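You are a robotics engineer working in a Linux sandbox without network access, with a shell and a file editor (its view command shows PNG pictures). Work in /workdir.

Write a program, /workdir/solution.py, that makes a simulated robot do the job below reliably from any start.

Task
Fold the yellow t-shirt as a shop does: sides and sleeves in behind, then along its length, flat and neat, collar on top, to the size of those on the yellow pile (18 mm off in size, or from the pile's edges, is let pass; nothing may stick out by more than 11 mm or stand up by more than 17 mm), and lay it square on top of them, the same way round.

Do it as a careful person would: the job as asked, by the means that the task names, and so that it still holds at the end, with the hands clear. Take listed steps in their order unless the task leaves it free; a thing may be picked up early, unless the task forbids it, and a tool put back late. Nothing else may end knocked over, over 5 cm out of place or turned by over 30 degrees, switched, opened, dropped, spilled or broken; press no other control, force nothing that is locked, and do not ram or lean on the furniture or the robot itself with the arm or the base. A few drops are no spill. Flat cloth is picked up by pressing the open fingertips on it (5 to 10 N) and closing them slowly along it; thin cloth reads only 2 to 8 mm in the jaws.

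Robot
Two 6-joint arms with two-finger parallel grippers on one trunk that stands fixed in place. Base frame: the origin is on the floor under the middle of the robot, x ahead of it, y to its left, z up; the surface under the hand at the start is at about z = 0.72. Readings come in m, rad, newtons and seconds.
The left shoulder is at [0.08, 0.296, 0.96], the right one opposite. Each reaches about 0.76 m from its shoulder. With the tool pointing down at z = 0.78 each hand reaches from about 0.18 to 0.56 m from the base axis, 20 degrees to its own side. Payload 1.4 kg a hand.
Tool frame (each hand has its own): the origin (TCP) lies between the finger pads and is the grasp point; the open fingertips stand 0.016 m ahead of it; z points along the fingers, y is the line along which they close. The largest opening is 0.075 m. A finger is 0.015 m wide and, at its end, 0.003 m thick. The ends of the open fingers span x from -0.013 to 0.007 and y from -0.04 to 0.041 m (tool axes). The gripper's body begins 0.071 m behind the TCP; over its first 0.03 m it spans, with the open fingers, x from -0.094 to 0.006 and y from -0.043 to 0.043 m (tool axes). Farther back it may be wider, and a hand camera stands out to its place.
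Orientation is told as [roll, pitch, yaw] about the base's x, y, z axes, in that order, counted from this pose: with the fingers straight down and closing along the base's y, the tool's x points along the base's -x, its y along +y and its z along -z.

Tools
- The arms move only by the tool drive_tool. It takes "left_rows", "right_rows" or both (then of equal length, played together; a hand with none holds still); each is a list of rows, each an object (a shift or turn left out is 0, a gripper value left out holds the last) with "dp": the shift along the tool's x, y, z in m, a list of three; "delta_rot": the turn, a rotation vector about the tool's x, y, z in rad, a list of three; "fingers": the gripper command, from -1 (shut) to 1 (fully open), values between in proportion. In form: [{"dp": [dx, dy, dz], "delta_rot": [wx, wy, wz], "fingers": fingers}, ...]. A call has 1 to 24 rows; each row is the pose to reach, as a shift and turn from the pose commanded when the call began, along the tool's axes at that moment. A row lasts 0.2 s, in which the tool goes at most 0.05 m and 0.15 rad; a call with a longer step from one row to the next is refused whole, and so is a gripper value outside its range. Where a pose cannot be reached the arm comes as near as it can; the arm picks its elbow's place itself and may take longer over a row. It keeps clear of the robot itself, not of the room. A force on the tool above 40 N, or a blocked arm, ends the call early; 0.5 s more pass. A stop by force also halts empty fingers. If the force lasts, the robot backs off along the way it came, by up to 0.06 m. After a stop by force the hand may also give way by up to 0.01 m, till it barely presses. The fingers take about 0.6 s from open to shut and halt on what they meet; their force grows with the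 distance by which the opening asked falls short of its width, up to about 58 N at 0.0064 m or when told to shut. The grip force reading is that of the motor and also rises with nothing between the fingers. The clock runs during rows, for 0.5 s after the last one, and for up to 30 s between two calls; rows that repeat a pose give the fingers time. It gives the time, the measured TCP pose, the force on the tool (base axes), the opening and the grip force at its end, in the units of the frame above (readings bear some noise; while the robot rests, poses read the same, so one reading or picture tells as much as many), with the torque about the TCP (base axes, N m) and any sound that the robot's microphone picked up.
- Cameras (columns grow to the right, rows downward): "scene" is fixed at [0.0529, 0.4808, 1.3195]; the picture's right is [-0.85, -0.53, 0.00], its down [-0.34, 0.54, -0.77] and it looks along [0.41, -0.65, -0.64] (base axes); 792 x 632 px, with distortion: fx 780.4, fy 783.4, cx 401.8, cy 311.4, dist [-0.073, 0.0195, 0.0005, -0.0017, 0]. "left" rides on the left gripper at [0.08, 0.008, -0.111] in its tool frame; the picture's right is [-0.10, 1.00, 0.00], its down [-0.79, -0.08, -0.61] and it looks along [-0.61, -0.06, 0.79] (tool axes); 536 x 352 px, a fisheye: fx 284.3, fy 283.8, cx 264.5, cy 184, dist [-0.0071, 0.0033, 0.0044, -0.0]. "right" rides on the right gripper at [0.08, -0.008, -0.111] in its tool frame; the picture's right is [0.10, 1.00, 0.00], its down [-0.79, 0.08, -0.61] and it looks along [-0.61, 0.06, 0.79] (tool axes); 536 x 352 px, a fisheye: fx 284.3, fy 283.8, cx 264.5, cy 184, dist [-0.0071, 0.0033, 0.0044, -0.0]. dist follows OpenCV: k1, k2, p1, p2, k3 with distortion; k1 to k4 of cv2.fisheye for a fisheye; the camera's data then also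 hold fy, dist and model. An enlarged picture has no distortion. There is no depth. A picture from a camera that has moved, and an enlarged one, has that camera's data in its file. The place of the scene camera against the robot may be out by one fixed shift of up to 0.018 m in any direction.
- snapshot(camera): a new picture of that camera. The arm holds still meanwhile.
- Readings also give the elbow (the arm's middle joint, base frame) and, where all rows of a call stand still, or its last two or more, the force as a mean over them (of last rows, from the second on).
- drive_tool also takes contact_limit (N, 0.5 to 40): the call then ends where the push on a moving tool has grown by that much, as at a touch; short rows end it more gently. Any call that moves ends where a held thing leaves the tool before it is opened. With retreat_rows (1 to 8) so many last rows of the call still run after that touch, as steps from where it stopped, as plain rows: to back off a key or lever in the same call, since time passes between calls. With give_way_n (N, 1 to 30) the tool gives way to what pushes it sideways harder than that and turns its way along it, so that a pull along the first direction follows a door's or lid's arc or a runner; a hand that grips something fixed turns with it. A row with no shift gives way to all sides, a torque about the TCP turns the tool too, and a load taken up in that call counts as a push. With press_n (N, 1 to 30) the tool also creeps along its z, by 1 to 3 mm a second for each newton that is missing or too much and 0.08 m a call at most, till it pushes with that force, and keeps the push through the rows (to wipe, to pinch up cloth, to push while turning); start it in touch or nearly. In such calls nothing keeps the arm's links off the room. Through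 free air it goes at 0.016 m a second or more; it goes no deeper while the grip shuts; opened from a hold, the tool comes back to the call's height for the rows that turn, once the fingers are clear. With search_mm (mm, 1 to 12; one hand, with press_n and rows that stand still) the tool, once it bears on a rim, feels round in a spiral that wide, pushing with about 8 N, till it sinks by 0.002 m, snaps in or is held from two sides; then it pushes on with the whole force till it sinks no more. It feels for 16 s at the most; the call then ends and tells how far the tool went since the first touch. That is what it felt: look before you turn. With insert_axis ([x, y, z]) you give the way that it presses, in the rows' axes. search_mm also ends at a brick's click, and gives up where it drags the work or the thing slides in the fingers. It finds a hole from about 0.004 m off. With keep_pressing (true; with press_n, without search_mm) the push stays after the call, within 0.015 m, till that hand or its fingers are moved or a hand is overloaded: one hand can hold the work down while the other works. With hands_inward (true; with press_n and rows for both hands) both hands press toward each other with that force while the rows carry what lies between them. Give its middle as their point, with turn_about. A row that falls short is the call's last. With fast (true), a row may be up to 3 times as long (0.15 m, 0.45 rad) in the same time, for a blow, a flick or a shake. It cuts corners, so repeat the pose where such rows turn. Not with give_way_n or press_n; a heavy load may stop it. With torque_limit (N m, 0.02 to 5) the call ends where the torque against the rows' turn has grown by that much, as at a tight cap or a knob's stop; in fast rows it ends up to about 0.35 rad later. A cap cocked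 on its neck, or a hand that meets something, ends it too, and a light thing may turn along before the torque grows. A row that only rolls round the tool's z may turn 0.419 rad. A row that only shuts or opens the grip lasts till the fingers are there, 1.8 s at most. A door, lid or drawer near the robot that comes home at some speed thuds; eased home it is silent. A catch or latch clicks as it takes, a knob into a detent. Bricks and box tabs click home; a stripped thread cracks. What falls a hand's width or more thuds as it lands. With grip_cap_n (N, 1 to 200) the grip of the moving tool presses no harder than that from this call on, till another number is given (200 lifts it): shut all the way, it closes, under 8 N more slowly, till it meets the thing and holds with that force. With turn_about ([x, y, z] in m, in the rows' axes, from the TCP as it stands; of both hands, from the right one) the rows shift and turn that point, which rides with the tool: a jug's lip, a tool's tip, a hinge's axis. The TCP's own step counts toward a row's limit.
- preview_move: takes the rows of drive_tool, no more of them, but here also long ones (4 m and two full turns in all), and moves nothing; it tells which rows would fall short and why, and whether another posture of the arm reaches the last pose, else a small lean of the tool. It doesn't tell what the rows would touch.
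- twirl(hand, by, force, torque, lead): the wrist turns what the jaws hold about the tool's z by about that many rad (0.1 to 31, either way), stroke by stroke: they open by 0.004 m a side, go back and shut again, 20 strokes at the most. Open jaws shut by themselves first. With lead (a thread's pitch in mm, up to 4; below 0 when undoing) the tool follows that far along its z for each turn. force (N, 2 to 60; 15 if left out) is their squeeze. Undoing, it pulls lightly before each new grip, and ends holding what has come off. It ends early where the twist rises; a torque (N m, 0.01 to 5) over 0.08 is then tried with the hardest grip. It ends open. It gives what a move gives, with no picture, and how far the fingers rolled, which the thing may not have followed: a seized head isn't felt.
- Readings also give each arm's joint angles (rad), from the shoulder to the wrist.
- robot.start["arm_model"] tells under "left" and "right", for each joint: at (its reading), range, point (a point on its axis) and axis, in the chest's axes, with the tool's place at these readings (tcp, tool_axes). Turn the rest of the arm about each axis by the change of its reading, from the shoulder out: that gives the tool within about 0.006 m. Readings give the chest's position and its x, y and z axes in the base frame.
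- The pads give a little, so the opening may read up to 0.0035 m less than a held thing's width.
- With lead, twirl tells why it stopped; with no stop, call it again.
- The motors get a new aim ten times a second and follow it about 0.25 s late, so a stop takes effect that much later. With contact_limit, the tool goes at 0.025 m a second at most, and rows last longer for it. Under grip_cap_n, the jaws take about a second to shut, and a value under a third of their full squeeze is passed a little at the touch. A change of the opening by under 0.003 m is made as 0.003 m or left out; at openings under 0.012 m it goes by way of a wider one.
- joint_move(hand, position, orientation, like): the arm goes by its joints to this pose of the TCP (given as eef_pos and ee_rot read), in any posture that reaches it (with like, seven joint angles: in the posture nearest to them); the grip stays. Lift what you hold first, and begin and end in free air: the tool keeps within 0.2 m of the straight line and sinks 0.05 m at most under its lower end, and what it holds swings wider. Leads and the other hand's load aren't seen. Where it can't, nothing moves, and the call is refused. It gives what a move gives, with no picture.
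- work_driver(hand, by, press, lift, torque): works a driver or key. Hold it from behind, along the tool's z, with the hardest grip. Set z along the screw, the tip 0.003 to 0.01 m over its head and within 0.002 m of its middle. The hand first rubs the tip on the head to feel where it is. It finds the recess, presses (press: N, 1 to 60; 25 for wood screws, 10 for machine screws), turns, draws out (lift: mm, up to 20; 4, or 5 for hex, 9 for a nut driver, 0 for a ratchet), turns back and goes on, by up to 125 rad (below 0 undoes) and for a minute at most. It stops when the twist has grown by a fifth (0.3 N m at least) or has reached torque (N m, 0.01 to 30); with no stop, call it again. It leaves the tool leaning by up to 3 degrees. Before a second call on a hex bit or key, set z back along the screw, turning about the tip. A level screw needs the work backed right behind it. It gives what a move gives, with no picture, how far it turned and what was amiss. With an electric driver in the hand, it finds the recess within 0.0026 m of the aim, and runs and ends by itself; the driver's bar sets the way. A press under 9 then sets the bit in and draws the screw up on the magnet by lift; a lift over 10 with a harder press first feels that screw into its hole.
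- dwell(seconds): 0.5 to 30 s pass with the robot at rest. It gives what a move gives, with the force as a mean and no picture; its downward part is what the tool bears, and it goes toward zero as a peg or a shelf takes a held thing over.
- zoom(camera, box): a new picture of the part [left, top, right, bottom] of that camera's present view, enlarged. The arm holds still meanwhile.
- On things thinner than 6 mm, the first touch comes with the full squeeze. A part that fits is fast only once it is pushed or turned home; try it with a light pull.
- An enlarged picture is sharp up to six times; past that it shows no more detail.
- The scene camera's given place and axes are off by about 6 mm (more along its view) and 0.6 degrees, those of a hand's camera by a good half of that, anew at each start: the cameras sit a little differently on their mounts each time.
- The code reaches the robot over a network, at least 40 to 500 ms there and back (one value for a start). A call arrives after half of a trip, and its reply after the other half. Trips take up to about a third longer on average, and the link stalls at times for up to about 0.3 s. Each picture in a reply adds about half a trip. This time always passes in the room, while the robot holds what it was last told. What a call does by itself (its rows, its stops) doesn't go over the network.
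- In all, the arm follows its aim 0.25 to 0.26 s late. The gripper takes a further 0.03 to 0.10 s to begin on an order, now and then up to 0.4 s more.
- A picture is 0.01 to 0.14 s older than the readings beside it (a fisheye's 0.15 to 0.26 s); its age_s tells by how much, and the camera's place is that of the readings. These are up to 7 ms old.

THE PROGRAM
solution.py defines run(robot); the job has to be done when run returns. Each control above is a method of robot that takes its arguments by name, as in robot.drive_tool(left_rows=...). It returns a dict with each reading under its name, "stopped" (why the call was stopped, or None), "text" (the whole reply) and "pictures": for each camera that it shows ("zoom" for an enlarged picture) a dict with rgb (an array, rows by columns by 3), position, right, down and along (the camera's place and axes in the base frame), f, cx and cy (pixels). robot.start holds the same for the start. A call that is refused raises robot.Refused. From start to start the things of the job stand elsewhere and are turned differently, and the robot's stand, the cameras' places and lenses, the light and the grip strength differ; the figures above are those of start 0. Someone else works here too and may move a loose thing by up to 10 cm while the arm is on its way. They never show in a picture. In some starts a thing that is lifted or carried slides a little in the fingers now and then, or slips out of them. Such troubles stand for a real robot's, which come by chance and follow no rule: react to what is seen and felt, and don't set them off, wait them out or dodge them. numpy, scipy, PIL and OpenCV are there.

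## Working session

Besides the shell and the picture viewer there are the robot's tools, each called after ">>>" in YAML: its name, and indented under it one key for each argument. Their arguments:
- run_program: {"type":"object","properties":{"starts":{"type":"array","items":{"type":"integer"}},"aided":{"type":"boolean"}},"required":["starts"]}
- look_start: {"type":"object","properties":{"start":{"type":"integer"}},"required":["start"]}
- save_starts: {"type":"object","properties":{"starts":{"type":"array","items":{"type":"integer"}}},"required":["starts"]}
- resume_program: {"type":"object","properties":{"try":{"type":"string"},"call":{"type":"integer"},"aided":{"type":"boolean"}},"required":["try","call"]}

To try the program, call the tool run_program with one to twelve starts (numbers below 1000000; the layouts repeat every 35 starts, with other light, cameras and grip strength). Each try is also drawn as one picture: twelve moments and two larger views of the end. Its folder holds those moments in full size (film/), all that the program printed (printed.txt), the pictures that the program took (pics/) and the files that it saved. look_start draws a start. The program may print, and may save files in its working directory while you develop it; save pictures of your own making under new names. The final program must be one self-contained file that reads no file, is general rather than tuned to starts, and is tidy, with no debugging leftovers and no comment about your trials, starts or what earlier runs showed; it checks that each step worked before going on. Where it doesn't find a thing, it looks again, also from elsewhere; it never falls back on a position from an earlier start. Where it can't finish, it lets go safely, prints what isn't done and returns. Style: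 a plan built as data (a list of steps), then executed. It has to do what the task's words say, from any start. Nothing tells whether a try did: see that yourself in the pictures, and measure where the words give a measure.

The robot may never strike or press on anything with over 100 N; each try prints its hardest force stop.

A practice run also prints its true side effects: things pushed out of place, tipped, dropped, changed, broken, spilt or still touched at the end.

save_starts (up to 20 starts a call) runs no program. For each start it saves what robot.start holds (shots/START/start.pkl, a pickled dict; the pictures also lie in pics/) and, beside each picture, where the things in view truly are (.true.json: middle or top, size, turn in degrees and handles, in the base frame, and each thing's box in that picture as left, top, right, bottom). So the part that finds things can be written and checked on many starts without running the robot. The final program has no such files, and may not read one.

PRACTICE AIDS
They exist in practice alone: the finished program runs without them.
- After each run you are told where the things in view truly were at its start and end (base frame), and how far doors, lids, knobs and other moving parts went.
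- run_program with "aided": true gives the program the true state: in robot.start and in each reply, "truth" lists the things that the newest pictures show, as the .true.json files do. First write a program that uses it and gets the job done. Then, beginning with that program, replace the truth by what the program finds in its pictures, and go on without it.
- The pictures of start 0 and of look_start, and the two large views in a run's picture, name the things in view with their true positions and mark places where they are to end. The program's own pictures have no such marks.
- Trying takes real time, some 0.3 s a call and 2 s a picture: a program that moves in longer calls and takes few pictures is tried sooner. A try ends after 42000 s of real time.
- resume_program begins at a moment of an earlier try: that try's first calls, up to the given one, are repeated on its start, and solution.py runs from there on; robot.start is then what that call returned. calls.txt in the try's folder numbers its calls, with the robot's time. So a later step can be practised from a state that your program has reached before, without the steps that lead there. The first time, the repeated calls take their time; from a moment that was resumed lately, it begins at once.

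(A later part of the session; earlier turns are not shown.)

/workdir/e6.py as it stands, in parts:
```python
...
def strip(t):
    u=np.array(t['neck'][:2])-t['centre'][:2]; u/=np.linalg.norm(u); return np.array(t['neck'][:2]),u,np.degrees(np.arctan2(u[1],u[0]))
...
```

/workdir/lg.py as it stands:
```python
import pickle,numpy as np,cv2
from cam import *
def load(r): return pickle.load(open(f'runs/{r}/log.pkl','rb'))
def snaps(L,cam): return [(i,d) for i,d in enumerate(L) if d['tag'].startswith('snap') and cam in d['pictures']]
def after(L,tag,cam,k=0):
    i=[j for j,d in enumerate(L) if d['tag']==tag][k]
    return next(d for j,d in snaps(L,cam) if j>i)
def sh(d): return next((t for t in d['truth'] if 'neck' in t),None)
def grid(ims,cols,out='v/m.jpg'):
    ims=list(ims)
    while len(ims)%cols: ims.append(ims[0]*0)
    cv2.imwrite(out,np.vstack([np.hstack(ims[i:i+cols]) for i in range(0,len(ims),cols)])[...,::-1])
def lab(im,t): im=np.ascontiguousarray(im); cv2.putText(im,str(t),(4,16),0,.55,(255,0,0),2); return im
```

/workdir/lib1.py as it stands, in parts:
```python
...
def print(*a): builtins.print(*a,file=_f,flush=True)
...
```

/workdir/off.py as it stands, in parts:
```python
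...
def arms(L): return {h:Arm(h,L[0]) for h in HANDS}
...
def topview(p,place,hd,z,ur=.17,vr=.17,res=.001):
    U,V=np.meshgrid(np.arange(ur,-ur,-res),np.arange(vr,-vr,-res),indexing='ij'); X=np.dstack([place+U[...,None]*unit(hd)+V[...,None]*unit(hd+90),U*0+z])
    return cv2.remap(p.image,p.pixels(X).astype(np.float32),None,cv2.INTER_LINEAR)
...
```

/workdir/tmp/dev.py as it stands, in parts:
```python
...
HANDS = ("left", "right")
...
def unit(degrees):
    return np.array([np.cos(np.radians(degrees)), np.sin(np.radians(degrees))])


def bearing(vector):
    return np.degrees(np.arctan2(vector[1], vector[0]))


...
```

```bash
cd /workdir && for r in runs/014_*; do echo "== $r"; grep -E 'VAR|TROUBLE|stop' $r/log.txt | cut -c1-200; done
```

```text
== runs/014_start215
VAR {'SIDE_SPAN': 0.395, 'FOLD_SPAN': 0.145, 'LANDING': 0.15, 'PAT': -0.085}
TROUBLE the shirt's left side is out of reach
TROUBLE the shirt is not to be seen as it should lie
TROUBLE the shirt is not to be seen as it should lie
== runs/014_start35
VAR {'SIDE_SPAN': 0.395, 'FOLD_SPAN': 0.145, 'LANDING': 0.125, 'PAT': 0}
93 return_pile/follow 11 t=161.9 real=4745 stopped in row 5 (right hand): the force on the tool passed its limit at 61 N (the readings are from after the stop); the commanded pose is now the measured 
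TROUBLE a move was stopped: stopped in row 5 (right hand): the force on the tool passed its limit at 61 N (the readings are from after the stop); the commanded pose is now the measured one
TROUBLE the pile is not back in its place
TROUBLE the pile is not back in its place
TROUBLE the pile is not back in its place
== runs/014_start38
VAR {'SIDE_SPAN': 0.395, 'FOLD_SPAN': 0.17, 'LANDING': 0.125, 'PAT': 0}
94 return_pile/follow 16 t=147.3 real=3882 stopped in row 10 (right hand): the force on the tool passed its limit at 48 N (the readings are from after the stop); the commanded pose is now the measured
TROUBLE a move was stopped: stopped in row 10 (right hand): the force on the tool passed its limit at 48 N (the readings are from after the stop); the commanded pose is now the measured one
100 return_pile/follow 16 t=158.2 real=4136 stopped in row 10 (right hand): the force on the tool passed its limit at 52 N (the readings are from after the stop); the commanded pose is now the measure
TROUBLE a move was stopped: stopped in row 10 (right hand): the force on the tool passed its limit at 52 N (the readings are from after the stop); the commanded pose is now the measured one
== runs/014_start42
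VAR {'SIDE_SPAN': 0.395, 'FOLD_SPAN': 0.17, 'LANDING': 0.15, 'PAT': 0}
93 return_pile/follow 11 t=153.7 real=3852 stopped in row 5 (right hand): the force on the tool passed its limit at 43 N (the readings are from after the stop); the commanded pose is now the measured 
TROUBLE a move was stopped: stopped in row 5 (right hand): the force on the tool passed its limit at 43 N (the readings are from after the stop); the commanded pose is now the measured one
98 return_pile/follow 10 t=161.4 real=4050 stopped in row 5 (right hand): the force on the tool passed its limit at 58 N (the readings are from after the stop); the commanded pose is now the measured 
TROUBLE a move was stopped: stopped in row 5 (right hand): the force on the tool passed its limit at 58 N (the readings are from after the stop); the commanded pose is now the measured one
TROUBLE the pile is not back in its place
TROUBLE the pile is not back in its place
== runs/014_start43
VAR {'SIDE_SPAN': 0.395, 'FOLD_SPAN': 0.145, 'LANDING': 0.125, 'PAT': 0}
93 return_pile/follow 12 t=164.1 real=4843 stopped in row 6 (right hand): the force on the tool passed its limit at 55 N (the readings are from after the stop); the commanded pose is now the measured 
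TROUBLE a move was stopped: stopped in row 6 (right hand): the force on the tool passed its limit at 55 N (the readings are from after the stop); the commanded pose is now the measured one
TROUBLE the pile is not back in its place
== runs/014_start44
VAR {'SIDE_SPAN': 0.395, 'FOLD_SPAN': 0.17, 'LANDING': 0.125, 'PAT': -0.085}
TROUBLE the left hand holds no cloth
TROUBLE the left hand holds no cloth
== runs/014_start48
VAR {'SIDE_SPAN': 0.385, 'FOLD_SPAN': 0.145, 'LANDING': 0.15, 'PAT': 0}
94 return_pile/follow 14 t=169.1 real=4674 stopped in row 9 (right hand): the force on the tool passed its limit at 50 N (the readings are from after the stop); the commanded pose is now the measured 
TROUBLE a move was stopped: stopped in row 9 (right hand): the force on the tool passed its limit at 50 N (the readings are from after the stop); the commanded pose is now the measured one
100 return_pile/follow 14 t=180.3 real=4814 stopped in row 8 (right hand): the force on the tool passed its limit at 51 N (the readings are from after the stop); the commanded pose is now the measured
TROUBLE a move was stopped: stopped in row 8 (right hand): the force on the tool passed its limit at 51 N (the readings are from after the stop); the commanded pose is now the measured one
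106 return_pile/follow 14 t=191.1 real=4896 stopped in row 9 (right hand): the force on the tool passed its limit at 47 N (the readings are from after the stop); the commanded pose is now the measured
TROUBLE a move was stopped: stopped in row 9 (right hand): the force on the tool passed its limit at 47 N (the readings are from after the stop); the commanded pose is now the measured one
TROUBLE the pile is not to be seen as it should lie
== runs/014_start51
VAR {'SIDE_SPAN': 0.385, 'FOLD_SPAN': 0.17, 'LANDING': 0.15, 'PAT': 0}
TROUBLE the left hand holds no cloth
99 fold_onto_pile/release/follow 5 t=141.1 real=4198 stopped in row 3 (left hand): the arm was blocked (arm near the robot's body); the commanded pose is now the measured one
TROUBLE a move was stopped: stopped in row 3 (left hand): the arm was blocked (arm near the robot's body); the commanded pose is now the measured one
TROUBLE the shirt is not to be seen as it should lie
TROUBLE the pile is not to be seen as it should lie
TROUBLE the pile is not to be seen as it should lie
TROUBLE the pile is not to be seen as it should lie
TROUBLE the pile is not to be seen as it should lie
== runs/014_start57
VAR {'SIDE_SPAN': 0.385, 'FOLD_SPAN': 0.145, 'LANDING': 0.125, 'PAT': -0.085}
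== runs/014_start61
VAR {'SIDE_SPAN': 0.385, 'FOLD_SPAN': 0.17, 'LANDING': 0.125, 'PAT': 0}
TROUBLE the shirt's left side is out of reach
TROUBLE the left hand holds no cloth
121 return_pile/follow 11 t=199.1 real=4864 stopped in row 6 (right hand): the force on the tool passed its limit at 52 N (the readings are from after the stop); the commanded pose is now the measured
TROUBLE a move was stopped: stopped in row 6 (right hand): the force on the tool passed its limit at 52 N (the readings are from after the stop); the commanded pose is now the measured one
TROUBLE the pile is not back in its place
== runs/014_start64
VAR {'SIDE_SPAN': 0.385, 'FOLD_SPAN': 0.145, 'LANDING': 0.15, 'PAT': 0}
93 return_pile/follow 12 t=165.1 real=4384 stopped in row 7 (right hand): the force on the tool passed its limit at 42 N (the readings are from after the stop); the commanded pose is now the measured 
TROUBLE a move was stopped: stopped in row 7 (right hand): the force on the tool passed its limit at 42 N (the readings are from after the stop); the commanded pose is now the measured one
== runs/014_start65
VAR {'SIDE_SPAN': 0.385, 'FOLD_SPAN': 0.17, 'LANDING': 0.15, 'PAT': -0.085}
```

```bash
cd /workdir && cat > r1.py <<'EOF'
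from off import *
import sys
def truths(r):
    out=[]
    for l in open(f'runs/{r}/log.txt'):
        if l.startswith('TRUTH'): _,k,x=l.split(' ',2); out.append((k,*eval(x)))
    return out
def loc(P,o,h): P=np.array(P); return np.c_[(P[:,:2]-o)@unit(h),(P[:,:2]-o)@unit(h+90),P[:,2]]
def f(X,z=None): return ' '.join('(%4d %4d'%(x[0]*1e3,x[1]*1e3)+(')' if z is None else ' %3d)'%((x[2]-z)*1e3)) for x in X)
def order(X): return X[np.argsort(np.arctan2(X[:,1],X[:,0]))]
if __name__=='__main__':
  for r in sorted(glob.glob(f'runs/{sys.argv[1]}_*')):
    r=r[5:]; print(r,open(f'runs/{r}/log.txt').readline().strip()[4:])
    for k,t,pl in truths(r):
        if t and k in('fold_sides','turn_strip'):
            nk=np.array(t['neck'][:2]); c=np.array(t['corners'])[:,:2]; hem=c[np.argsort(np.linalg.norm(c-nk,axis=1))[2:]].mean(0); h=bearing(nk-hem); o=nk-unit(h)*.2435
            print('   ',k[:6],f(order(loc(t['corners'],o,h))),'own',f(loc(t['own_corners'],o,h)),t['top_z'],t['lies_open'])
        if t and pl and k in('fold_onto_pile','pat'):
            o,h=np.array(pl[-1][0][:2]),pl[-1][1]
            print('   ',k[:6],f(order(loc(t['corners'],o,h))),'own',f(loc(t['own_corners']+[t['neck']],o,h),.782),t['top_z'],t['lies_open'])
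EOF
python r1.py 014
```

```text
014_start215 {'SIDE_SPAN': 0.395, 'FOLD_SPAN': 0.145, 'LANDING': 0.15, 'PAT': -0.085}
014_start35 {'SIDE_SPAN': 0.395, 'FOLD_SPAN': 0.145, 'LANDING': 0.125, 'PAT': 0}
    fold_s (-220  -96) ( 248  -70) ( 232  100) (-221   96) own (-224   67) (-227  -24) ( 137   45) ( 160  -45) 0.748 0.48
    turn_s (-209  -98) ( 246  -70) ( 232  101) (-223   98) own (-227   38) (-223  -28) ( 137   48) ( 158  -45) 0.75 0.47
    fold_o (-110  -84) ( 118  -82) (  95  124) (-108  101) own ( 123   63  12) ( 129  -39   8) (  36   32   5) (  72   -6  20) ( 114   -6  24) 0.823 0.27
014_start38 {'SIDE_SPAN': 0.395, 'FOLD_SPAN': 0.17, 'LANDING': 0.125, 'PAT': 0}
    fold_s (-228  -94) ( 242  -88) ( 231  103) (-229   94) own (-232   21) (-228  -15) ( 141   18) ( 153  -53) 0.743 0.51
    turn_s (-215  -89) ( 240  -89) ( 232  102) (-227   89) own (-229   14) (-222  -11) ( 140   21) ( 152  -52) 0.743 0.48
    fold_o (-111  -76) (  86 -139) (  88  146) (-118  106) own ( 102  109   3) ( 101  -97  -3) ( 104  -76  17) (  69   35  10) ( 110   15   3) 0.817 0.32
014_start42 {'SIDE_SPAN': 0.395, 'FOLD_SPAN': 0.17, 'LANDING': 0.15, 'PAT': 0}
    fold_s (-231  -97) ( 241  -93) ( 234   93) (-227   97) own (-237   31) (-233  -21) ( 137   61) ( 151  -66) 0.743 0.51
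    turn_s (-216  -95) ( 237  -93) ( 236   94) (-227   95) own (-232   26) (-228  -17) ( 138   63) ( 147  -62) 0.744 0.47
    fold_o ( -89  -88) ( 106 -146) ( 134  117) ( -88   91) own ( 144   84  -7) ( 143 -102 -16) ( 118  -40   5) ( 103   13   6) ( 134    0   3) 0.82 0.31
014_start43 {'SIDE_SPAN': 0.395, 'FOLD_SPAN': 0.145, 'LANDING': 0.125, 'PAT': 0}
    fold_s (-229  -96) ( 245  -86) ( 233   91) (-230   96) own (-238   32) (-228  -12) ( 149   66) ( 152  -67) 0.743 0.51
    turn_s (-225  -91) ( 243  -85) ( 234   91) (-230   91) own (-236   25) (-227   -5) ( 152   67) ( 150  -66) 0.741 0.49
    fold_o (-119  -81) (  90 -127) (  87  137) (-112   89) own ( 100  108   2) ( 112  -67   5) (  84  -12  19) (  89   13  16) ( 106  -10   5) 0.821 0.29
014_start44 {'SIDE_SPAN': 0.395, 'FOLD_SPAN': 0.17, 'LANDING': 0.125, 'PAT': -0.085}
    fold_s (-223  -95) ( 247  -74) ( 231  102) (-225   95) own (-229   44) (-234  -17) ( 113   62) ( 159  -59) 0.75 0.48
    turn_s (-214  -92) ( 259  -57) ( 236  103) (-224   92) own (-223   29) (-227  -14) ( 114   68) ( 156  -54) 0.75 0.47
    fold_o (-114  -78) (  93 -122) ( 105  138) (-109   93) own ( 109  118 -11) (  73  -87   5) (  52   20   6) ( 100   18   1) ( 120  -22   1) 0.824 0.3
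    pat (-115  -79) (  93 -122) ( 104  138) (-109   93) own ( 109  118 -11) (  73  -87   5) (  52   20   6) ( 100   18   1) ( 120  -22   1) 0.823 0.3
014_start48 {'SIDE_SPAN': 0.385, 'FOLD_SPAN': 0.145, 'LANDING': 0.15, 'PAT': 0}
    fold_s (-214  -70) ( 245  -78) ( 232   94) (-215   70) own (-216   36) (-213  -59) ( 136   48) ( 160  -47) 0.768 0.44
    turn_s (-187  -84) ( 256  -59) ( 242   95) (-216   84) own (-218   47) (-192  -75) ( 141   66) ( 155  -37) 0.772 0.42
    fold_o (-108  -82) ( 103 -114) ( 122   92) (-107   83) own ( 130   54   8) (  73  -96   4) ( 110  -44   7) (  83  -25  10) ( 128   35  13) 0.835 0.3
014_start51 {'SIDE_SPAN': 0.385, 'FOLD_SPAN': 0.17, 'LANDING': 0.15, 'PAT': 0}
    fold_s (-213  -98) ( 251  -77) ( 224   92) (-206   98) own (-205   70) (-224  -29) ( 132   43) ( 161  -68) 0.753 0.45
    turn_s (-212  -91) ( 243  -76) ( 236   93) (-221   91) own (-224   28) (-226  -19) ( 141   57) ( 153  -58) 0.752 0.45
014_start57 {'SIDE_SPAN': 0.385, 'FOLD_SPAN': 0.145, 'LANDING': 0.125, 'PAT': -0.085}
    fold_s (-228  -96) ( 240 -101) ( 231   90) (-217   96) own (-229   24) (-228  -21) ( 154   60) ( 167  -76) 0.748 0.5
    turn_s (-223  -86) ( 236  -99) ( 232   93) (-225   86) own (-231    9) (-224   -9) ( 155   63) ( 164  -71) 0.745 0.48
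    fold_o (-109  -88) ( 106  -97) (  79  140) (-120   90) own (  82   53  10) ( 112  -33   5) (  48   34  16) (  87   31   7) ( 109    1   2) 0.82 0.29
    pat (-110  -89) ( 106  -97) (  79  141) (-121   92) own (  82   53  10) ( 112  -33   5) (  48   34  16) (  87   31   7) ( 110    1   3) 0.818 0.29
014_start61 {'SIDE_SPAN': 0.385, 'FOLD_SPAN': 0.17, 'LANDING': 0.125, 'PAT': 0}
    fold_s (-212 -101) ( 251  -71) ( 229   90) (-207  101) own (-226   36) (-221  -39) ( 129   57) ( 160  -55) 0.755 0.44
    turn_s (-187  -97) ( 259  -56) ( 237   90) (-219   97) own (-227   29) (-210  -44) ( 135   68) ( 156  -47) 0.754 0.44
    fold_o (-105  -78) ( 109 -118) ( 114  106) (-108   88) own ( 118   66   8) ( 134  -59   6) (  75   48  10) (  77  -40  20) ( 123  -22   6) 0.818 0.28
014_start64 {'SIDE_SPAN': 0.385, 'FOLD_SPAN': 0.145, 'LANDING': 0.15, 'PAT': 0}
    fold_s (-213  -96) ( 250  -72) ( 231  100) (-223   96) own (-232   33) (-225  -34) ( 134   80) ( 158  -56) 0.757 0.5
    turn_s (-209  -95) ( 247  -73) ( 233  101) (-225   95) own (-229   29) (-223  -33) ( 141   84) ( 155  -53) 0.756 0.48
    fold_o (-124  -84) (  66 -142) ( 114  105) (-110   95) own ( 120   46  12) ( 103  -87   9) (  79  -44  25) (  66  -11   7) ( 104  -19  16) 0.82 0.3
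014_start65 {'SIDE_SPAN': 0.385, 'FOLD_SPAN': 0.17, 'LANDING': 0.15, 'PAT': -0.085}
    fold_s (-223  -98) ( 242  -90) ( 232   93) (-225   98) own (-235   41) (-228  -18) ( 139   45) ( 151  -61) 0.748 0.5
    turn_s (-217  -80) ( 241  -89) ( 233   93) (-228   80) own (-232   24) (-222    0) ( 139   45) ( 152  -59) 0.754 0.45
    fold_o (-110  -89) (  91 -137) ( 113   95) (-112   90) own ( 119   38  13) ( 121  -76   9) (  86  -12   5) (  70  -20  11) ( 114   -4  11) 0.815 0.29
    pat (-111  -89) (  91 -137) ( 113   95) (-114   89) own ( 119   38  13) ( 121  -76   9) (  86  -12   5) (  70  -20  11) ( 114   -4  11) 0.812 0.29
```

```bash
cd /workdir && cat > r2.py <<'EOF'
from r1 import *
def fitpics(L,i):
    """pictures belonging to the last fit logged at entry i, with their errors"""
    A=arms(L); F=L[i]['fits'][-1]; P=[]; j=i
    idx=[k for k in range(i,0,-1) if L[k]['tag'].startswith('snap') and next(iter(L[k]['pictures'])) in HANDS][:len(F['errors'])][::-1]
    for k,(h,e) in zip(idx,F['errors']): p=pic(A,L[k]); p.error=e; p.truth=L[k].get('truth'); P.append(p)
    return P,F
def fits(L,key): return [i for i,d in enumerate(L) if 'fits' in d and key in d['tag']]
def u8(v): return np.ascontiguousarray(np.clip(v*215,0,255).astype(np.uint8))
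if __name__=='__main__':
  ims=[]
  for r in sorted(glob.glob(f'runs/{sys.argv[1]}_*')):
    r=r[5:]; L=load(r); I=fits(L,'shirt_is_on_pile')
    if not I: continue
    P,F=fitpics(L,I[0]); k,t,pl=next(x for x in truths(r) if x[0]=='fold_onto_pile'); c,h=np.array(pl[-1][0][:2]),pl[-1][1]
    im=u8(topview(P[0],c,h,.79,.17,.17,.001)); cv2.rectangle(im,(170-107,170-122),(170+107,170+122),(0,0,255),1)
    for k,col in (('corners',(255,0,0)),('own_corners',(0,150,0))):
        for x in t[k]: d=np.array(x[:2])-c; cv2.circle(im,(int(170-d@unit(h+90)*1e3),int(170-d@unit(h)*1e3)),3,col,-1)
    ims.append(lab(im,f"{r[9:]} {t['lies_open']} {t['top_z']}"))
  grid(ims,4)
EOF
python r2.py 014
```

```text
(no output)
```

View /workdir/v/m.jpg

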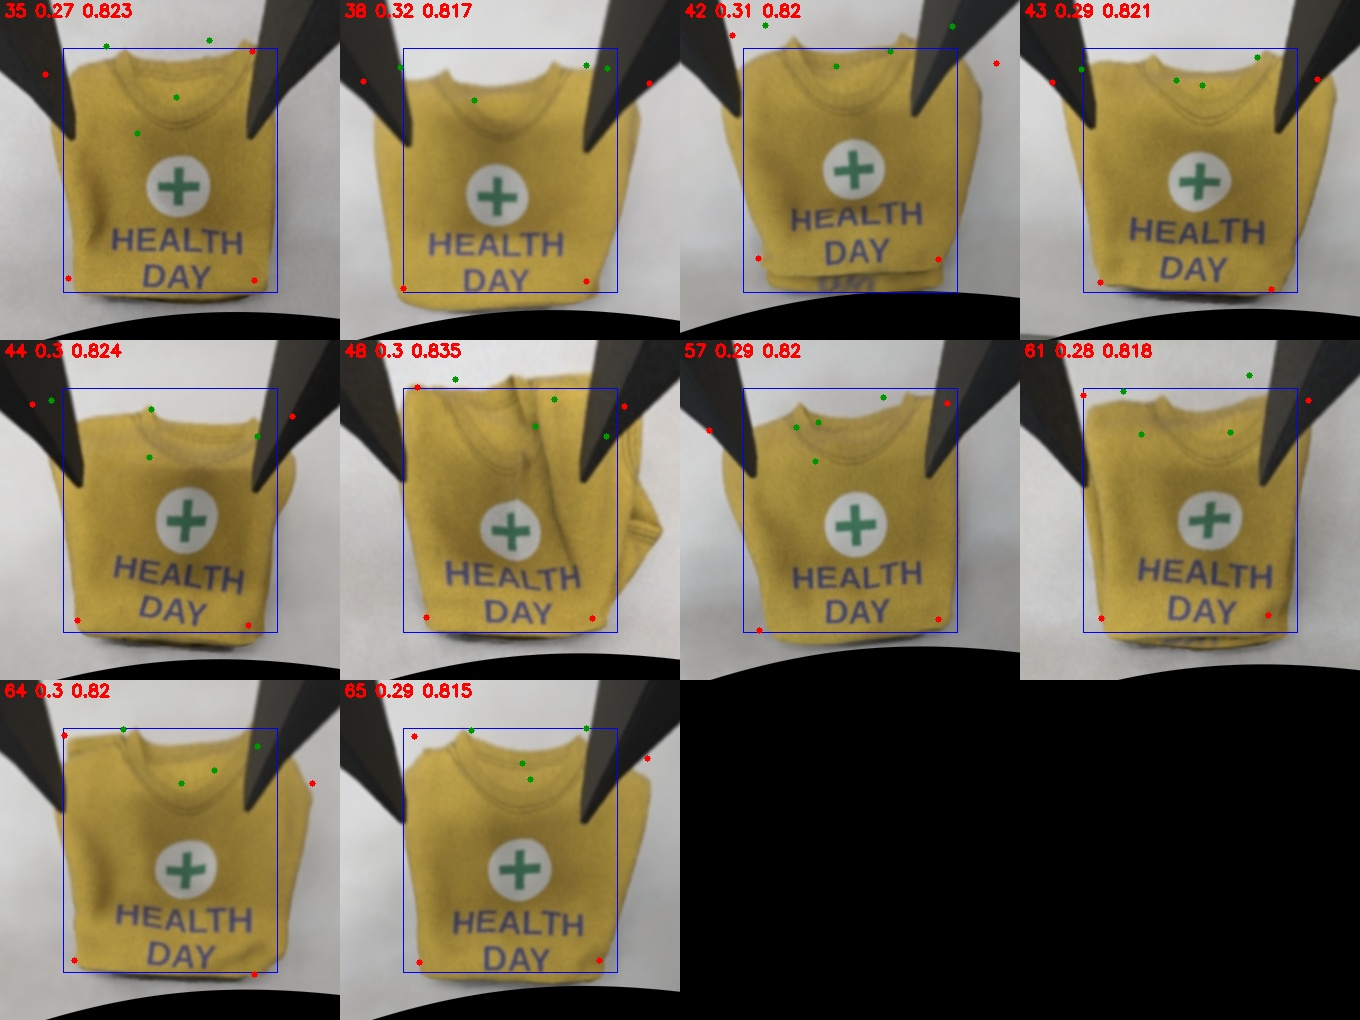

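```bash
cd /workdir && cat > r3.py <<'EOF'
from r2 import *
ims=[]
for r in sys.argv[1:]:
    L=load(r)
    for i,d in enumerate(L):
        if d['tag'].startswith('snap') and 'scene' in d['pictures'] and ('carry' in L[i-1]['tag'] or 'fold_onto_pile/release' in L[i-1]['tag']):
            ims.append(lab(d['pictures']['scene']['rgb'][40:520,200:640].copy(),f'{r[9:]} {i}'))
grid([x for k,x in enumerate(ims) if k%5!=0],4); im=cv2.imread('v/m.jpg'); cv2.imwrite('v/m.jpg',cv2.resize(im,None,fx=.85,fy=.85))
EOF
python r3.py 014_start38 014_start43 014_start35
```

```text
(no output)
```

View /workdir/v/m.jpg

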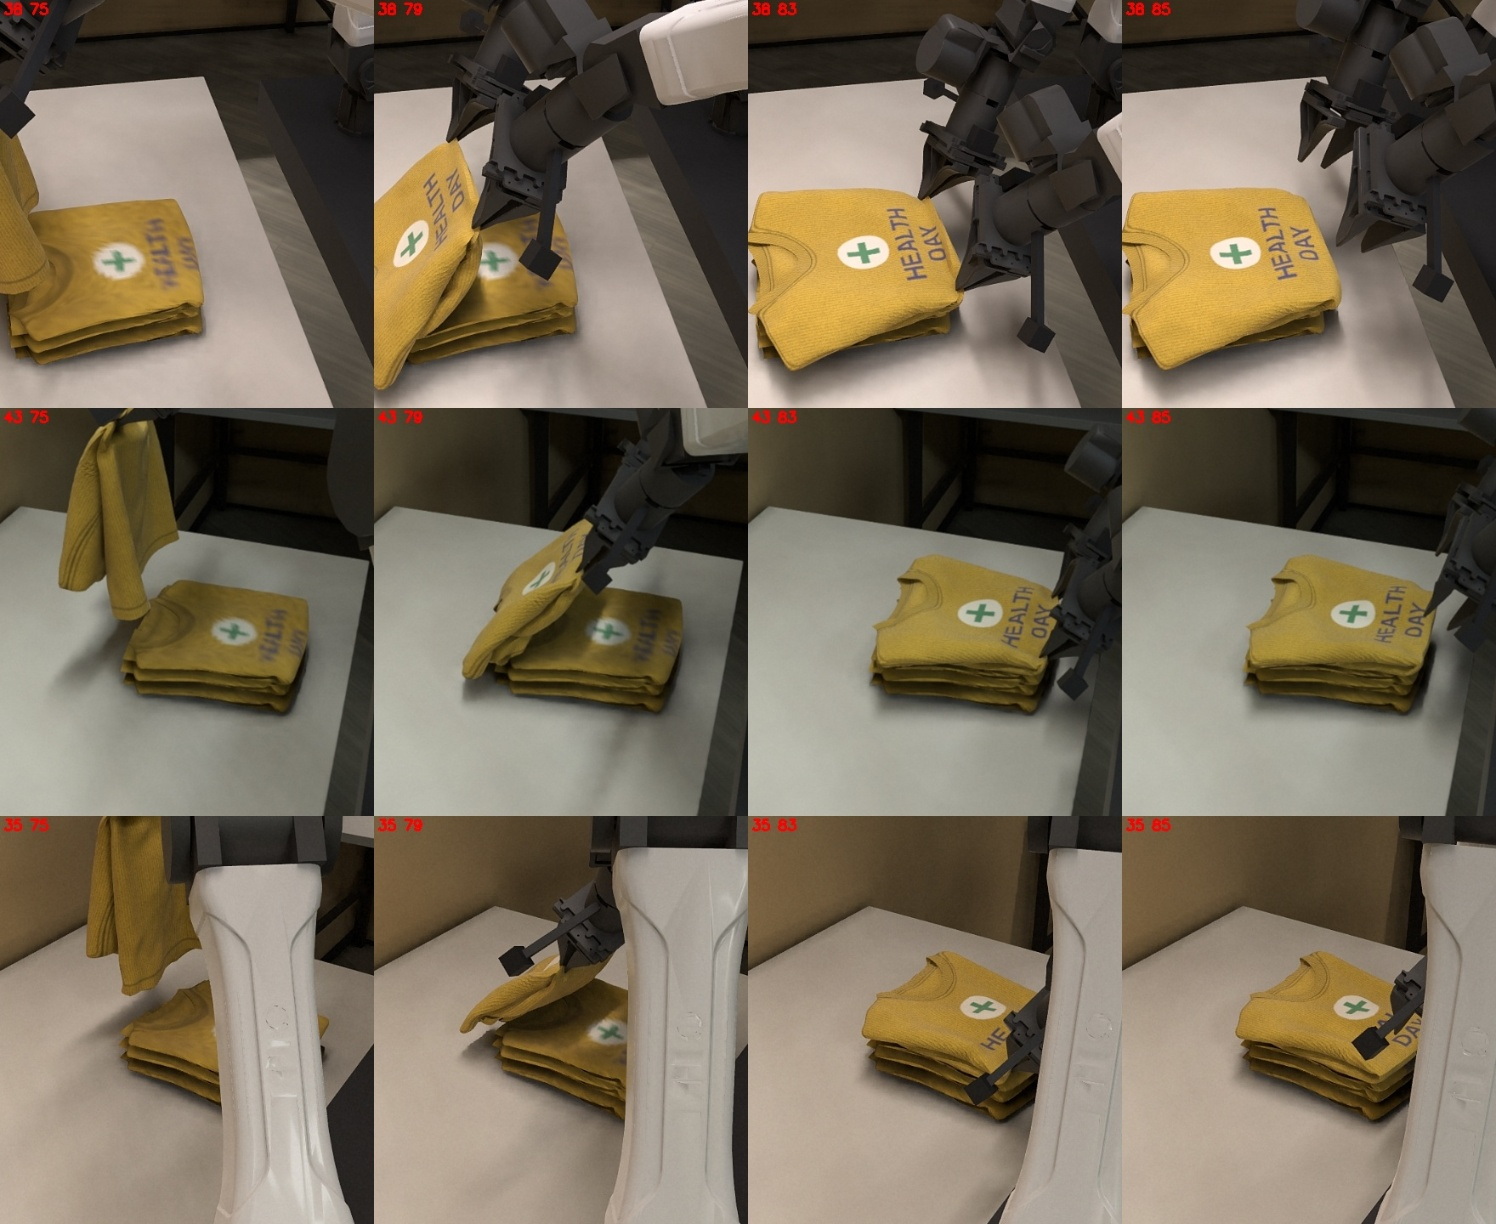

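```bash
cd /workdir && python - <<'EOF'
from r2 import *
for r in sorted(glob.glob('runs/014_*')):
    L=load(r[5:]); s=r[14:].ljust(4)
    for i,d in enumerate(L):
        if d['tag'].endswith('/pinch'): s+=f" | {d['tag'][:6]} {d['left_opening']:.4f} {d['right_opening']:.4f} z {d['left_tip'][2]:.4f} {d['right_tip'][2]:.4f} next {L[i+1]['left_opening']:.4f} {L[i+1]['right_opening']:.4f}"
    print(s)
EOF
grep -vE '^      ' runs/014_start57/log.txt | grep -v TRUTH | cut -c1-130
```

```text
215 
35   | fold_s 0.0036 0.0039 z 0.7215 0.7225 next 0.0034 0.0037 | fold_o 0.0065 0.0039 z 0.7266 0.7275 next 0.0065 0.0039
38   | fold_s 0.0029 0.0032 z 0.7203 0.7210 next 0.0029 0.0032 | fold_o 0.0040 0.0036 z 0.7234 0.7289 next 0.0036 0.0021
42   | fold_s 0.0033 0.0030 z 0.7227 0.7240 next 0.0033 0.0027 | fold_o 0.0027 0.0030 z 0.7245 0.7267 next 0.0027 0.0030
43   | fold_s 0.0029 0.0042 z 0.7229 0.7239 next 0.0026 0.0042 | fold_o 0.0044 0.0052 z 0.7274 0.7261 next 0.0044 0.0047
44   | fold_s 0.0036 0.0029 z 0.7216 0.7241 next 0.0036 0.0029 | fold_o 0.0000 0.0041 z 0.7214 0.7241 next 0.0000 0.0041 | fold_o 0.0000 0.0027 z 0.7216 0.7218 next 0.0000 0.0027 | fold_o 0.0036 0.0043 z 0.7225 0.7218 next 0.0036 0.0043
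48   | fold_s 0.0036 0.0025 z 0.7241 0.7216 next 0.0036 0.0023 | fold_o 0.0046 0.0047 z 0.7263 0.7248 next 0.0046 0.0021
51   | fold_s 0.0027 0.0027 z 0.7248 0.7244 next 0.0027 0.0027 | fold_o 0.0000 0.0051 z 0.7262 0.7212 next 0.0000 0.0051 | fold_o 0.0046 0.0041 z 0.7282 0.7207 next 0.0046 0.0038
57   | fold_s 0.0030 0.0038 z 0.7216 0.7217 next 0.0030 0.0038 | fold_o 0.0038 0.0046 z 0.7246 0.7224 next 0.0038 0.0046
61   | fold_s 0.0028 0.0028 z 0.7209 0.7226 next 0.0028 0.0028 | fold_o 0.0000 0.0064 z 0.7248 0.7290 next 0.0000 0.0064 | fold_o 0.0039 0.0023 z 0.7281 0.7261 next 0.0039 0.0023
64   | fold_s 0.0035 0.0027 z 0.7213 0.7245 next 0.0034 0.0026 | fold_o 0.0063 0.0039 z 0.7254 0.7237 next 0.0060 0.0037
65   | fold_s 0.0037 0.0030 z 0.7220 0.7224 next 0.0037 0.0030 | fold_o 0.0043 0.0034 z 0.7231 0.7234 next 0.0042 0.0034
VAR {'SIDE_SPAN': 0.385, 'FOLD_SPAN': 0.145, 'LANDING': 0.125, 'PAT': -0.085}
1 survey/move/follow 8 t=2.3 real=7 
4 survey/move/follow 10 t=5.4 real=23 
  FIT 6 SHIRT [0.4767 0.0246] -3.3 [] 304 1.0 cpu 0.05
7 pile_is_seen/find_pile/find/move/follow 11 t=8.8 real=39 
  FIT 8 PILE [ 0.3219 -0.388 ] -9.1 [] 63 1.0 cpu 0.01
10 turn_shirt/find_shirt/find/move/follow 11 t=12.2 real=52 
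  FIT 12 SHIRT [0.4794 0.0248] -3.2 [] 155 1.0 cpu 0.03
13 turn_shirt/turn/slide/move/follow 15 t=16.4 real=67 
14 turn_shirt/turn/slide/press/move/follow 5 t=18.1 real=91 
15 turn_shirt/turn/slide/press 4 t=19.8 real=174 
16 turn_shirt/turn/slide/follow 13 t=23.1 real=417 
17 turn_shirt/turn/slide/move/follow 5 t=24.9 real=465 
18 side_is_in_reach/find_shirt/find/move/follow 16 t=28.8 real=475 
  FIT 20 SHIRT [0.5042 0.0392] 47.7 [] 167 0.88 cpu 0.03
22 fold_sides/aim_at_shirt/move/follow 15 t=33.3 real=492 
  FIT 24 SHIRT [0.4912 0.0488] 47.2 [] 106 0.88 cpu 0.03
25 fold_sides/aim_at_shirt/move/follow 4 t=35.3 real=499 
  FIT 27 SHIRT [0.4884 0.0452] 47.1 [] 75 0.86 cpu 0.03
28 fold_sides/pinch/press/move/follow 3 t=37.1 real=515 
29 fold_sides/pinch/press 4 t=38.6 real=570 
30 fold_sides/pinch 4 t=47.2 real=1139 
31 fold_sides/follow 4 t=48.7 real=1219 
33 fold_sides/follow 16 t=52.9 real=1446 
35 fold_sides/follow 12 t=56.2 real=1605 
37 fold_sides/follow 12 t=59.5 real=1763 
39 fold_sides/release/follow 5 t=61.7 real=1857 
40 sides_are_in/find_shirt/find/move/follow 24 t=67.2 real=1882 
  FIT 42 STRIP [0.4178 0.0087] 90.3 [ 17.  -9.  -7. -21.  -6.   2.  -4.  -7.] 165 0.96 cpu 0.03
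44 turn_strip/turn/slide/move/follow 15 t=71.7 real=1911 
45 turn_strip/turn/slide/press/move/follow 5 t=73.4 real=1975 
46 turn_strip/turn/slide/press 4 t=74.8 real=2086 
47 turn_strip/turn/slide/follow 22 t=79.9 real=2419 
48 turn_strip/turn/slide/move/follow 5 t=81.6 real=2490 
49 strip_is_ahead/find_shirt/find/move/follow 17 t=85.7 real=2505 
  FIT 51 STRIP [0.4207 0.0932] -4.3 [  7.  -5.  -3. -30. -13.   7.  -7.  -1.] 171 0.92 cpu 0.03
53 fetch_pile/find_pile/find/move/follow 13 t=89.7 real=2525 
  FIT 54 PILE [ 0.32   -0.3874] -9.2 [] 61 1.0 cpu 0.01
55 fetch_pile/slide/move/follow 7 t=92.1 real=2534 
56 fetch_pile/slide/press/move/follow 5 t=93.7 real=2543 
57 fetch_pile/slide/press 4 t=95.2 real=2561 
58 fetch_pile/slide/follow 14 t=98.7 real=2601 
59 fetch_pile/slide/move/follow 5 t=100.3 real=2617 
60 pile_is_near/find_pile/find/move/follow 7 t=102.4 real=2624 
  FIT 61 PILE [ 0.3726 -0.1892] -8.8 [] 67 1.0 cpu 0.01
63 fold_onto_pile/aim_at_shirt/move/follow 21 t=107.8 real=2644 
  FIT 65 STRIP [0.425  0.1061] -4.9 [  8.  -3.   1. -27.  -8.   9.  -9.   0.] 165 0.9 cpu 0.04
66 fold_onto_pile/aim_at_shirt/move/follow 7 t=110.4 real=2657 
  FIT 68 STRIP [0.421  0.1076] -5.1 [  8.  -2.   2. -27.  -8.  10.  -9.   0.] 94 0.95 cpu 0.02
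69 fold_onto_pile/pinch/press/move/follow 4 t=112.3 real=2691 
70 fold_onto_pile/pinch/press 4 t=113.8 real=2751 
71 fold_onto_pile/pinch 4 t=120.8 real=3203 
72 fold_onto_pile/carry/follow 4 t=122.3 real=3305 
74 fold_onto_pile/carry/follow 19 t=127.1 real=3580 
  FIT 77 PILE [ 0.3751 -0.1839] -9.7 [] 73 0.84 cpu 0.02
78 fold_onto_pile/carry/follow 9 t=130.3 real=3758 
  FIT 81 PILE_NEAR_HALF [ 0.371  -0.1776] -9.8 [] 55 0.87 cpu 0.01
82 fold_onto_pile/carry/follow 10 t=133.7 real=3995 
84 fold_onto_pile/release/follow 5 t=135.5 real=4129 
86 fold_onto_pile/move/follow 20 t=140.5 real=4146 
87 shirt_is_on_pile/find_pile/find/move/follow 7 t=142.5 real=4153 
  FIT 88 FOLDED [ 0.353  -0.1903] -3.2 [-12.  -5.   5.  -5.   3.  -1.  16.  15.] 74 0.94 cpu 0.01
90 pat/move/follow 22 t=148.1 real=4170 
91 pat/press/move/follow 5 t=149.8 real=4206 
92 pat/press 4 t=151.3 real=4312 
93 pat/move/follow 6 t=153.1 real=4421 
94 pat/move/follow 17 t=157.3 real=4435 
95 shirt_is_on_pile/find_pile/find/move/follow 8 t=159.5 real=4443 
  FIT 96 FOLDED [ 0.3524 -0.1903] -3.3 [-12.  -5.   4.  -6.   2.  -1.  17.  15.] 73 0.94 cpu 0.01
98 return_pile/move/follow 22 t=165.3 real=4467 
99 return_pile/move/follow 8 t=167.5 real=4475 
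100 return_pile/follow 19 t=172.0 real=4646 
101 return_pile/follow 7 t=174.1 real=4690 
102 pile_is_home/find_pile/find/move/follow 21 t=178.9 real=4702 
  FIT 103 FOLDED [ 0.3339 -0.3754] -2.7 [-13.  -5.   6.  -5.   1.  -1.  19.  16.] 50 0.94 cpu 0.01
```

```bash
cd /workdir && for s in 35 38 43 57 65 44; do echo "== $s"; grep -A2 -E '^[0-9]+ return_pile' runs/014_start$s/log.txt | grep -vE 'TRUTH|^--' | cut -c1-140 | head -9; done; echo; grep -A1 -E '^(back|push)' runs/013_start0/log.txt | cut -c1-160; python - <<'EOF'
import pickle,numpy as np
L=pickle.load(open('/workdir/runs/014_start35/log.pkl','rb'))
for h in ('left','right'): print({k:np.round(v,3).tolist() for k,v in L[0]['arm_model'][h].items()})
EOF
```

```text
== 35
90 return_pile/move/follow 21 t=158.0 real=4677 
      r [ 0.3878 -0.0402  0.8798] off [ 0.1  0.2 -0.2] F [-4.8, -6.2, -1.2] 0.075
91 return_pile/move/follow 8 t=159.3 real=4683 
      r [ 0.387  -0.0407  0.8533] off [ -0.7  -0.3 122.3] F [0.8, 1.0, 0.1] 0.075
    >> right hand out of reach, approached as far as the arm can: row 3 (row 3: the arm would meet the other arm; short by 0.015 m and 0.0 r
92 return_pile/follow 17 t=160.2 real=4687 
      r [ 0.3869 -0.0407  0.8533] off [ 30.5 193.  122.3] F [0.0, 0.1, 1.6] 0.075
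    >> right hand out of reach, approached as far as the arm can: row 1 (row 1: the arm would meet the other arm; short by 0.042 m and 0.0 r
93 return_pile/follow 11 t=161.9 real=4745 stopped in row 5 (right hand): the force on the tool passed its limit at 61 N (the readings are f
== 38
90 return_pile/move/follow 21 t=141.7 real=3710 
      r [ 0.3761 -0.0162  0.8819] off [-1.6 -0.8  1.9] F [0.3, -1.2, 0.9] 0.0745
91 return_pile/move/follow 8 t=142.7 real=3715 
      r [ 0.3754 -0.0162  0.8779] off [ -2.3  -0.8 146.9] F [1.3, 1.6, 0.1] 0.0745
    >> right hand out of reach, approached as far as the arm can: row 2 (row 2: the arm would meet the other arm; short by 0.014 m and 0.035
92 return_pile/follow 24 t=143.6 real=3719 
      r [ 0.3754 -0.0162  0.8779] off [-65.  430.7 146.9] F [1.5, 1.2, 0.0] 0.0745
    >> right hand out of reach, approached as far as the arm can: row 1 (row 1: the arm would meet the other arm; short by 0.034 m and 0.017
93 return_pile/follow 3 t=144.8 real=3724 
== 43
90 return_pile/move/follow 20 t=160.0 real=4782 
      r [ 0.3752 -0.0409  0.88  ] off [0.9 0.6 0. ] F [4.6, 3.6, 0.7] 0.0749
91 return_pile/move/follow 8 t=161.3 real=4786 
      r [ 0.3751 -0.0414  0.8612] off [  0.8   0.2 130.2] F [-2.3, -2.5, 0.6] 0.0749
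    >> right hand out of reach, approached as far as the arm can: row 3 (row 3: the arm would meet the other arm; short by 0.024 m and 0.0 r
92 return_pile/follow 19 t=162.3 real=4790 
      r [ 0.3748 -0.0409  0.8609] off [ 15.1 217.  129.9] F [-1.6, -0.3, 0.6] 0.0749
    >> right hand out of reach, approached as far as the arm can: row 1 (row 1: the arm would meet the other arm; short by 0.042 m and 0.0 r
93 return_pile/follow 12 t=164.1 real=4843 stopped in row 6 (right hand): the force on the tool passed its limit at 55 N (the readings are f
== 57
98 return_pile/move/follow 22 t=165.3 real=4467 
      r [ 0.3767 -0.0373  0.8793] off [-0.9 -0.1 -0.7] F [-4.6, -5.2, -0.6] 0.0745
99 return_pile/move/follow 8 t=167.5 real=4475 
      r [ 0.3771 -0.0384  0.7308] off [-0.5 -1.2 -0.2] F [-0.5, 1.5, 1.1] 0.0745
100 return_pile/follow 19 t=172.0 real=4646 
      r [ 0.3401 -0.2698  0.7304] off [ 1.4  3.9 -0.6] F [2.0, 2.2, 0.1] 0.0745
101 return_pile/follow 7 t=174.1 real=4690 
      r [ 0.3429 -0.2415  0.88  ] off [-1.5 -2.3 -0. ] F [-0.8, -1.1, -0.9] 0.0745
102 pile_is_home/find_pile/find/move/follow 21 t=178.9 real=4702 
== 65
98 return_pile/move/follow 20 t=162.7 real=4634 
      r [ 0.3657 -0.0282  0.8804] off [-0.1  1.2  0.4] F [-3.7, -5.5, -0.9] 0.075
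99 return_pile/move/follow 8 t=164.9 real=4639 
      r [ 0.3657 -0.031   0.7318] off [-0.  -1.5  0.8] F [-0.9, 0.0, 1.2] 0.075
100 return_pile/follow 23 t=170.1 real=4784 
      r [ 0.3718 -0.3166  0.7288] off [ 1.5  3.7 -2.2] F [1.6, 1.7, -1.3] 0.075
101 return_pile/follow 7 t=172.1 real=4806 
      r [ 0.3688 -0.286   0.8805] off [-0.9 -0.7  0.5] F [-0.1, -0.3, -0.9] 0.075
102 pile_is_home/find_pile/find/move/follow 21 t=177.0 real=4816 
== 44
128 return_pile/move/follow 21 t=224.0 real=5259 
      r [ 0.3569 -0.049   0.8799] off [-0.1  2.1 -0.1] F [4.7, 4.9, -0.1] 0.0748
129 return_pile/move/follow 8 t=226.4 real=5265 
      r [ 0.3572 -0.0512  0.7319] off [ 0.3 -0.1  0.9] F [0.0, 0.2, 0.9] 0.0748
130 return_pile/follow 19 t=230.9 real=5373 
      r [ 0.4359 -0.2745  0.7291] off [-0.   2.3 -1.9] F [0.2, 1.8, -0.6] 0.0748
131 return_pile/follow 7 t=233.0 real=5423 
      r [ 0.4237 -0.2435  0.8789] off [-0.7  0.3 -1.1] F [-2.6, -1.5, -0.5] 0.0748
132 pile_is_home/find_pile/find/move/follow 21 t=238.0 real=5437 

back t=116.2 real=3766 
     right tip [ 0.3777 -0.0417  0.8777] err [ 1.1  1.3 -2.3] rerr [ 0.2  0.1 -0.2] F [-3.8, -4.8, -1.4] open 0.0747 0.1
back t=118.2 real=3803 
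     right tip [ 0.3763 -0.048   0.7337] err [-0.3 -5.   0.7] rerr [-0.   0.3  0.6] F [-1.2, 0.8, 1.0] open 0.0747 0.1
push t=122.1 real=4022 
     right tip [ 0.348  -0.2234  0.7327] err [ 0.9  6.5 -0.3] rerr [ 0.4 -0.3  0.2] F [2.6, 1.0, -0.4] open 0.075 0.7Traceback (most recent call last):
  File "<stdin>", line 3, in <module>
    return _wrapfunc(a, 'round', decimals=decimals, out=out)
    return _wrapit(obj, method, *args, **kwds)
    result = getattr(arr, method)(*args, **kwds)
numpy._core._exceptions._UFuncOutputCastingError: Cannot cast ufunc 'multiply' output from dtype('float64') to dtype('bool') with casting rule 'same_kind'
```

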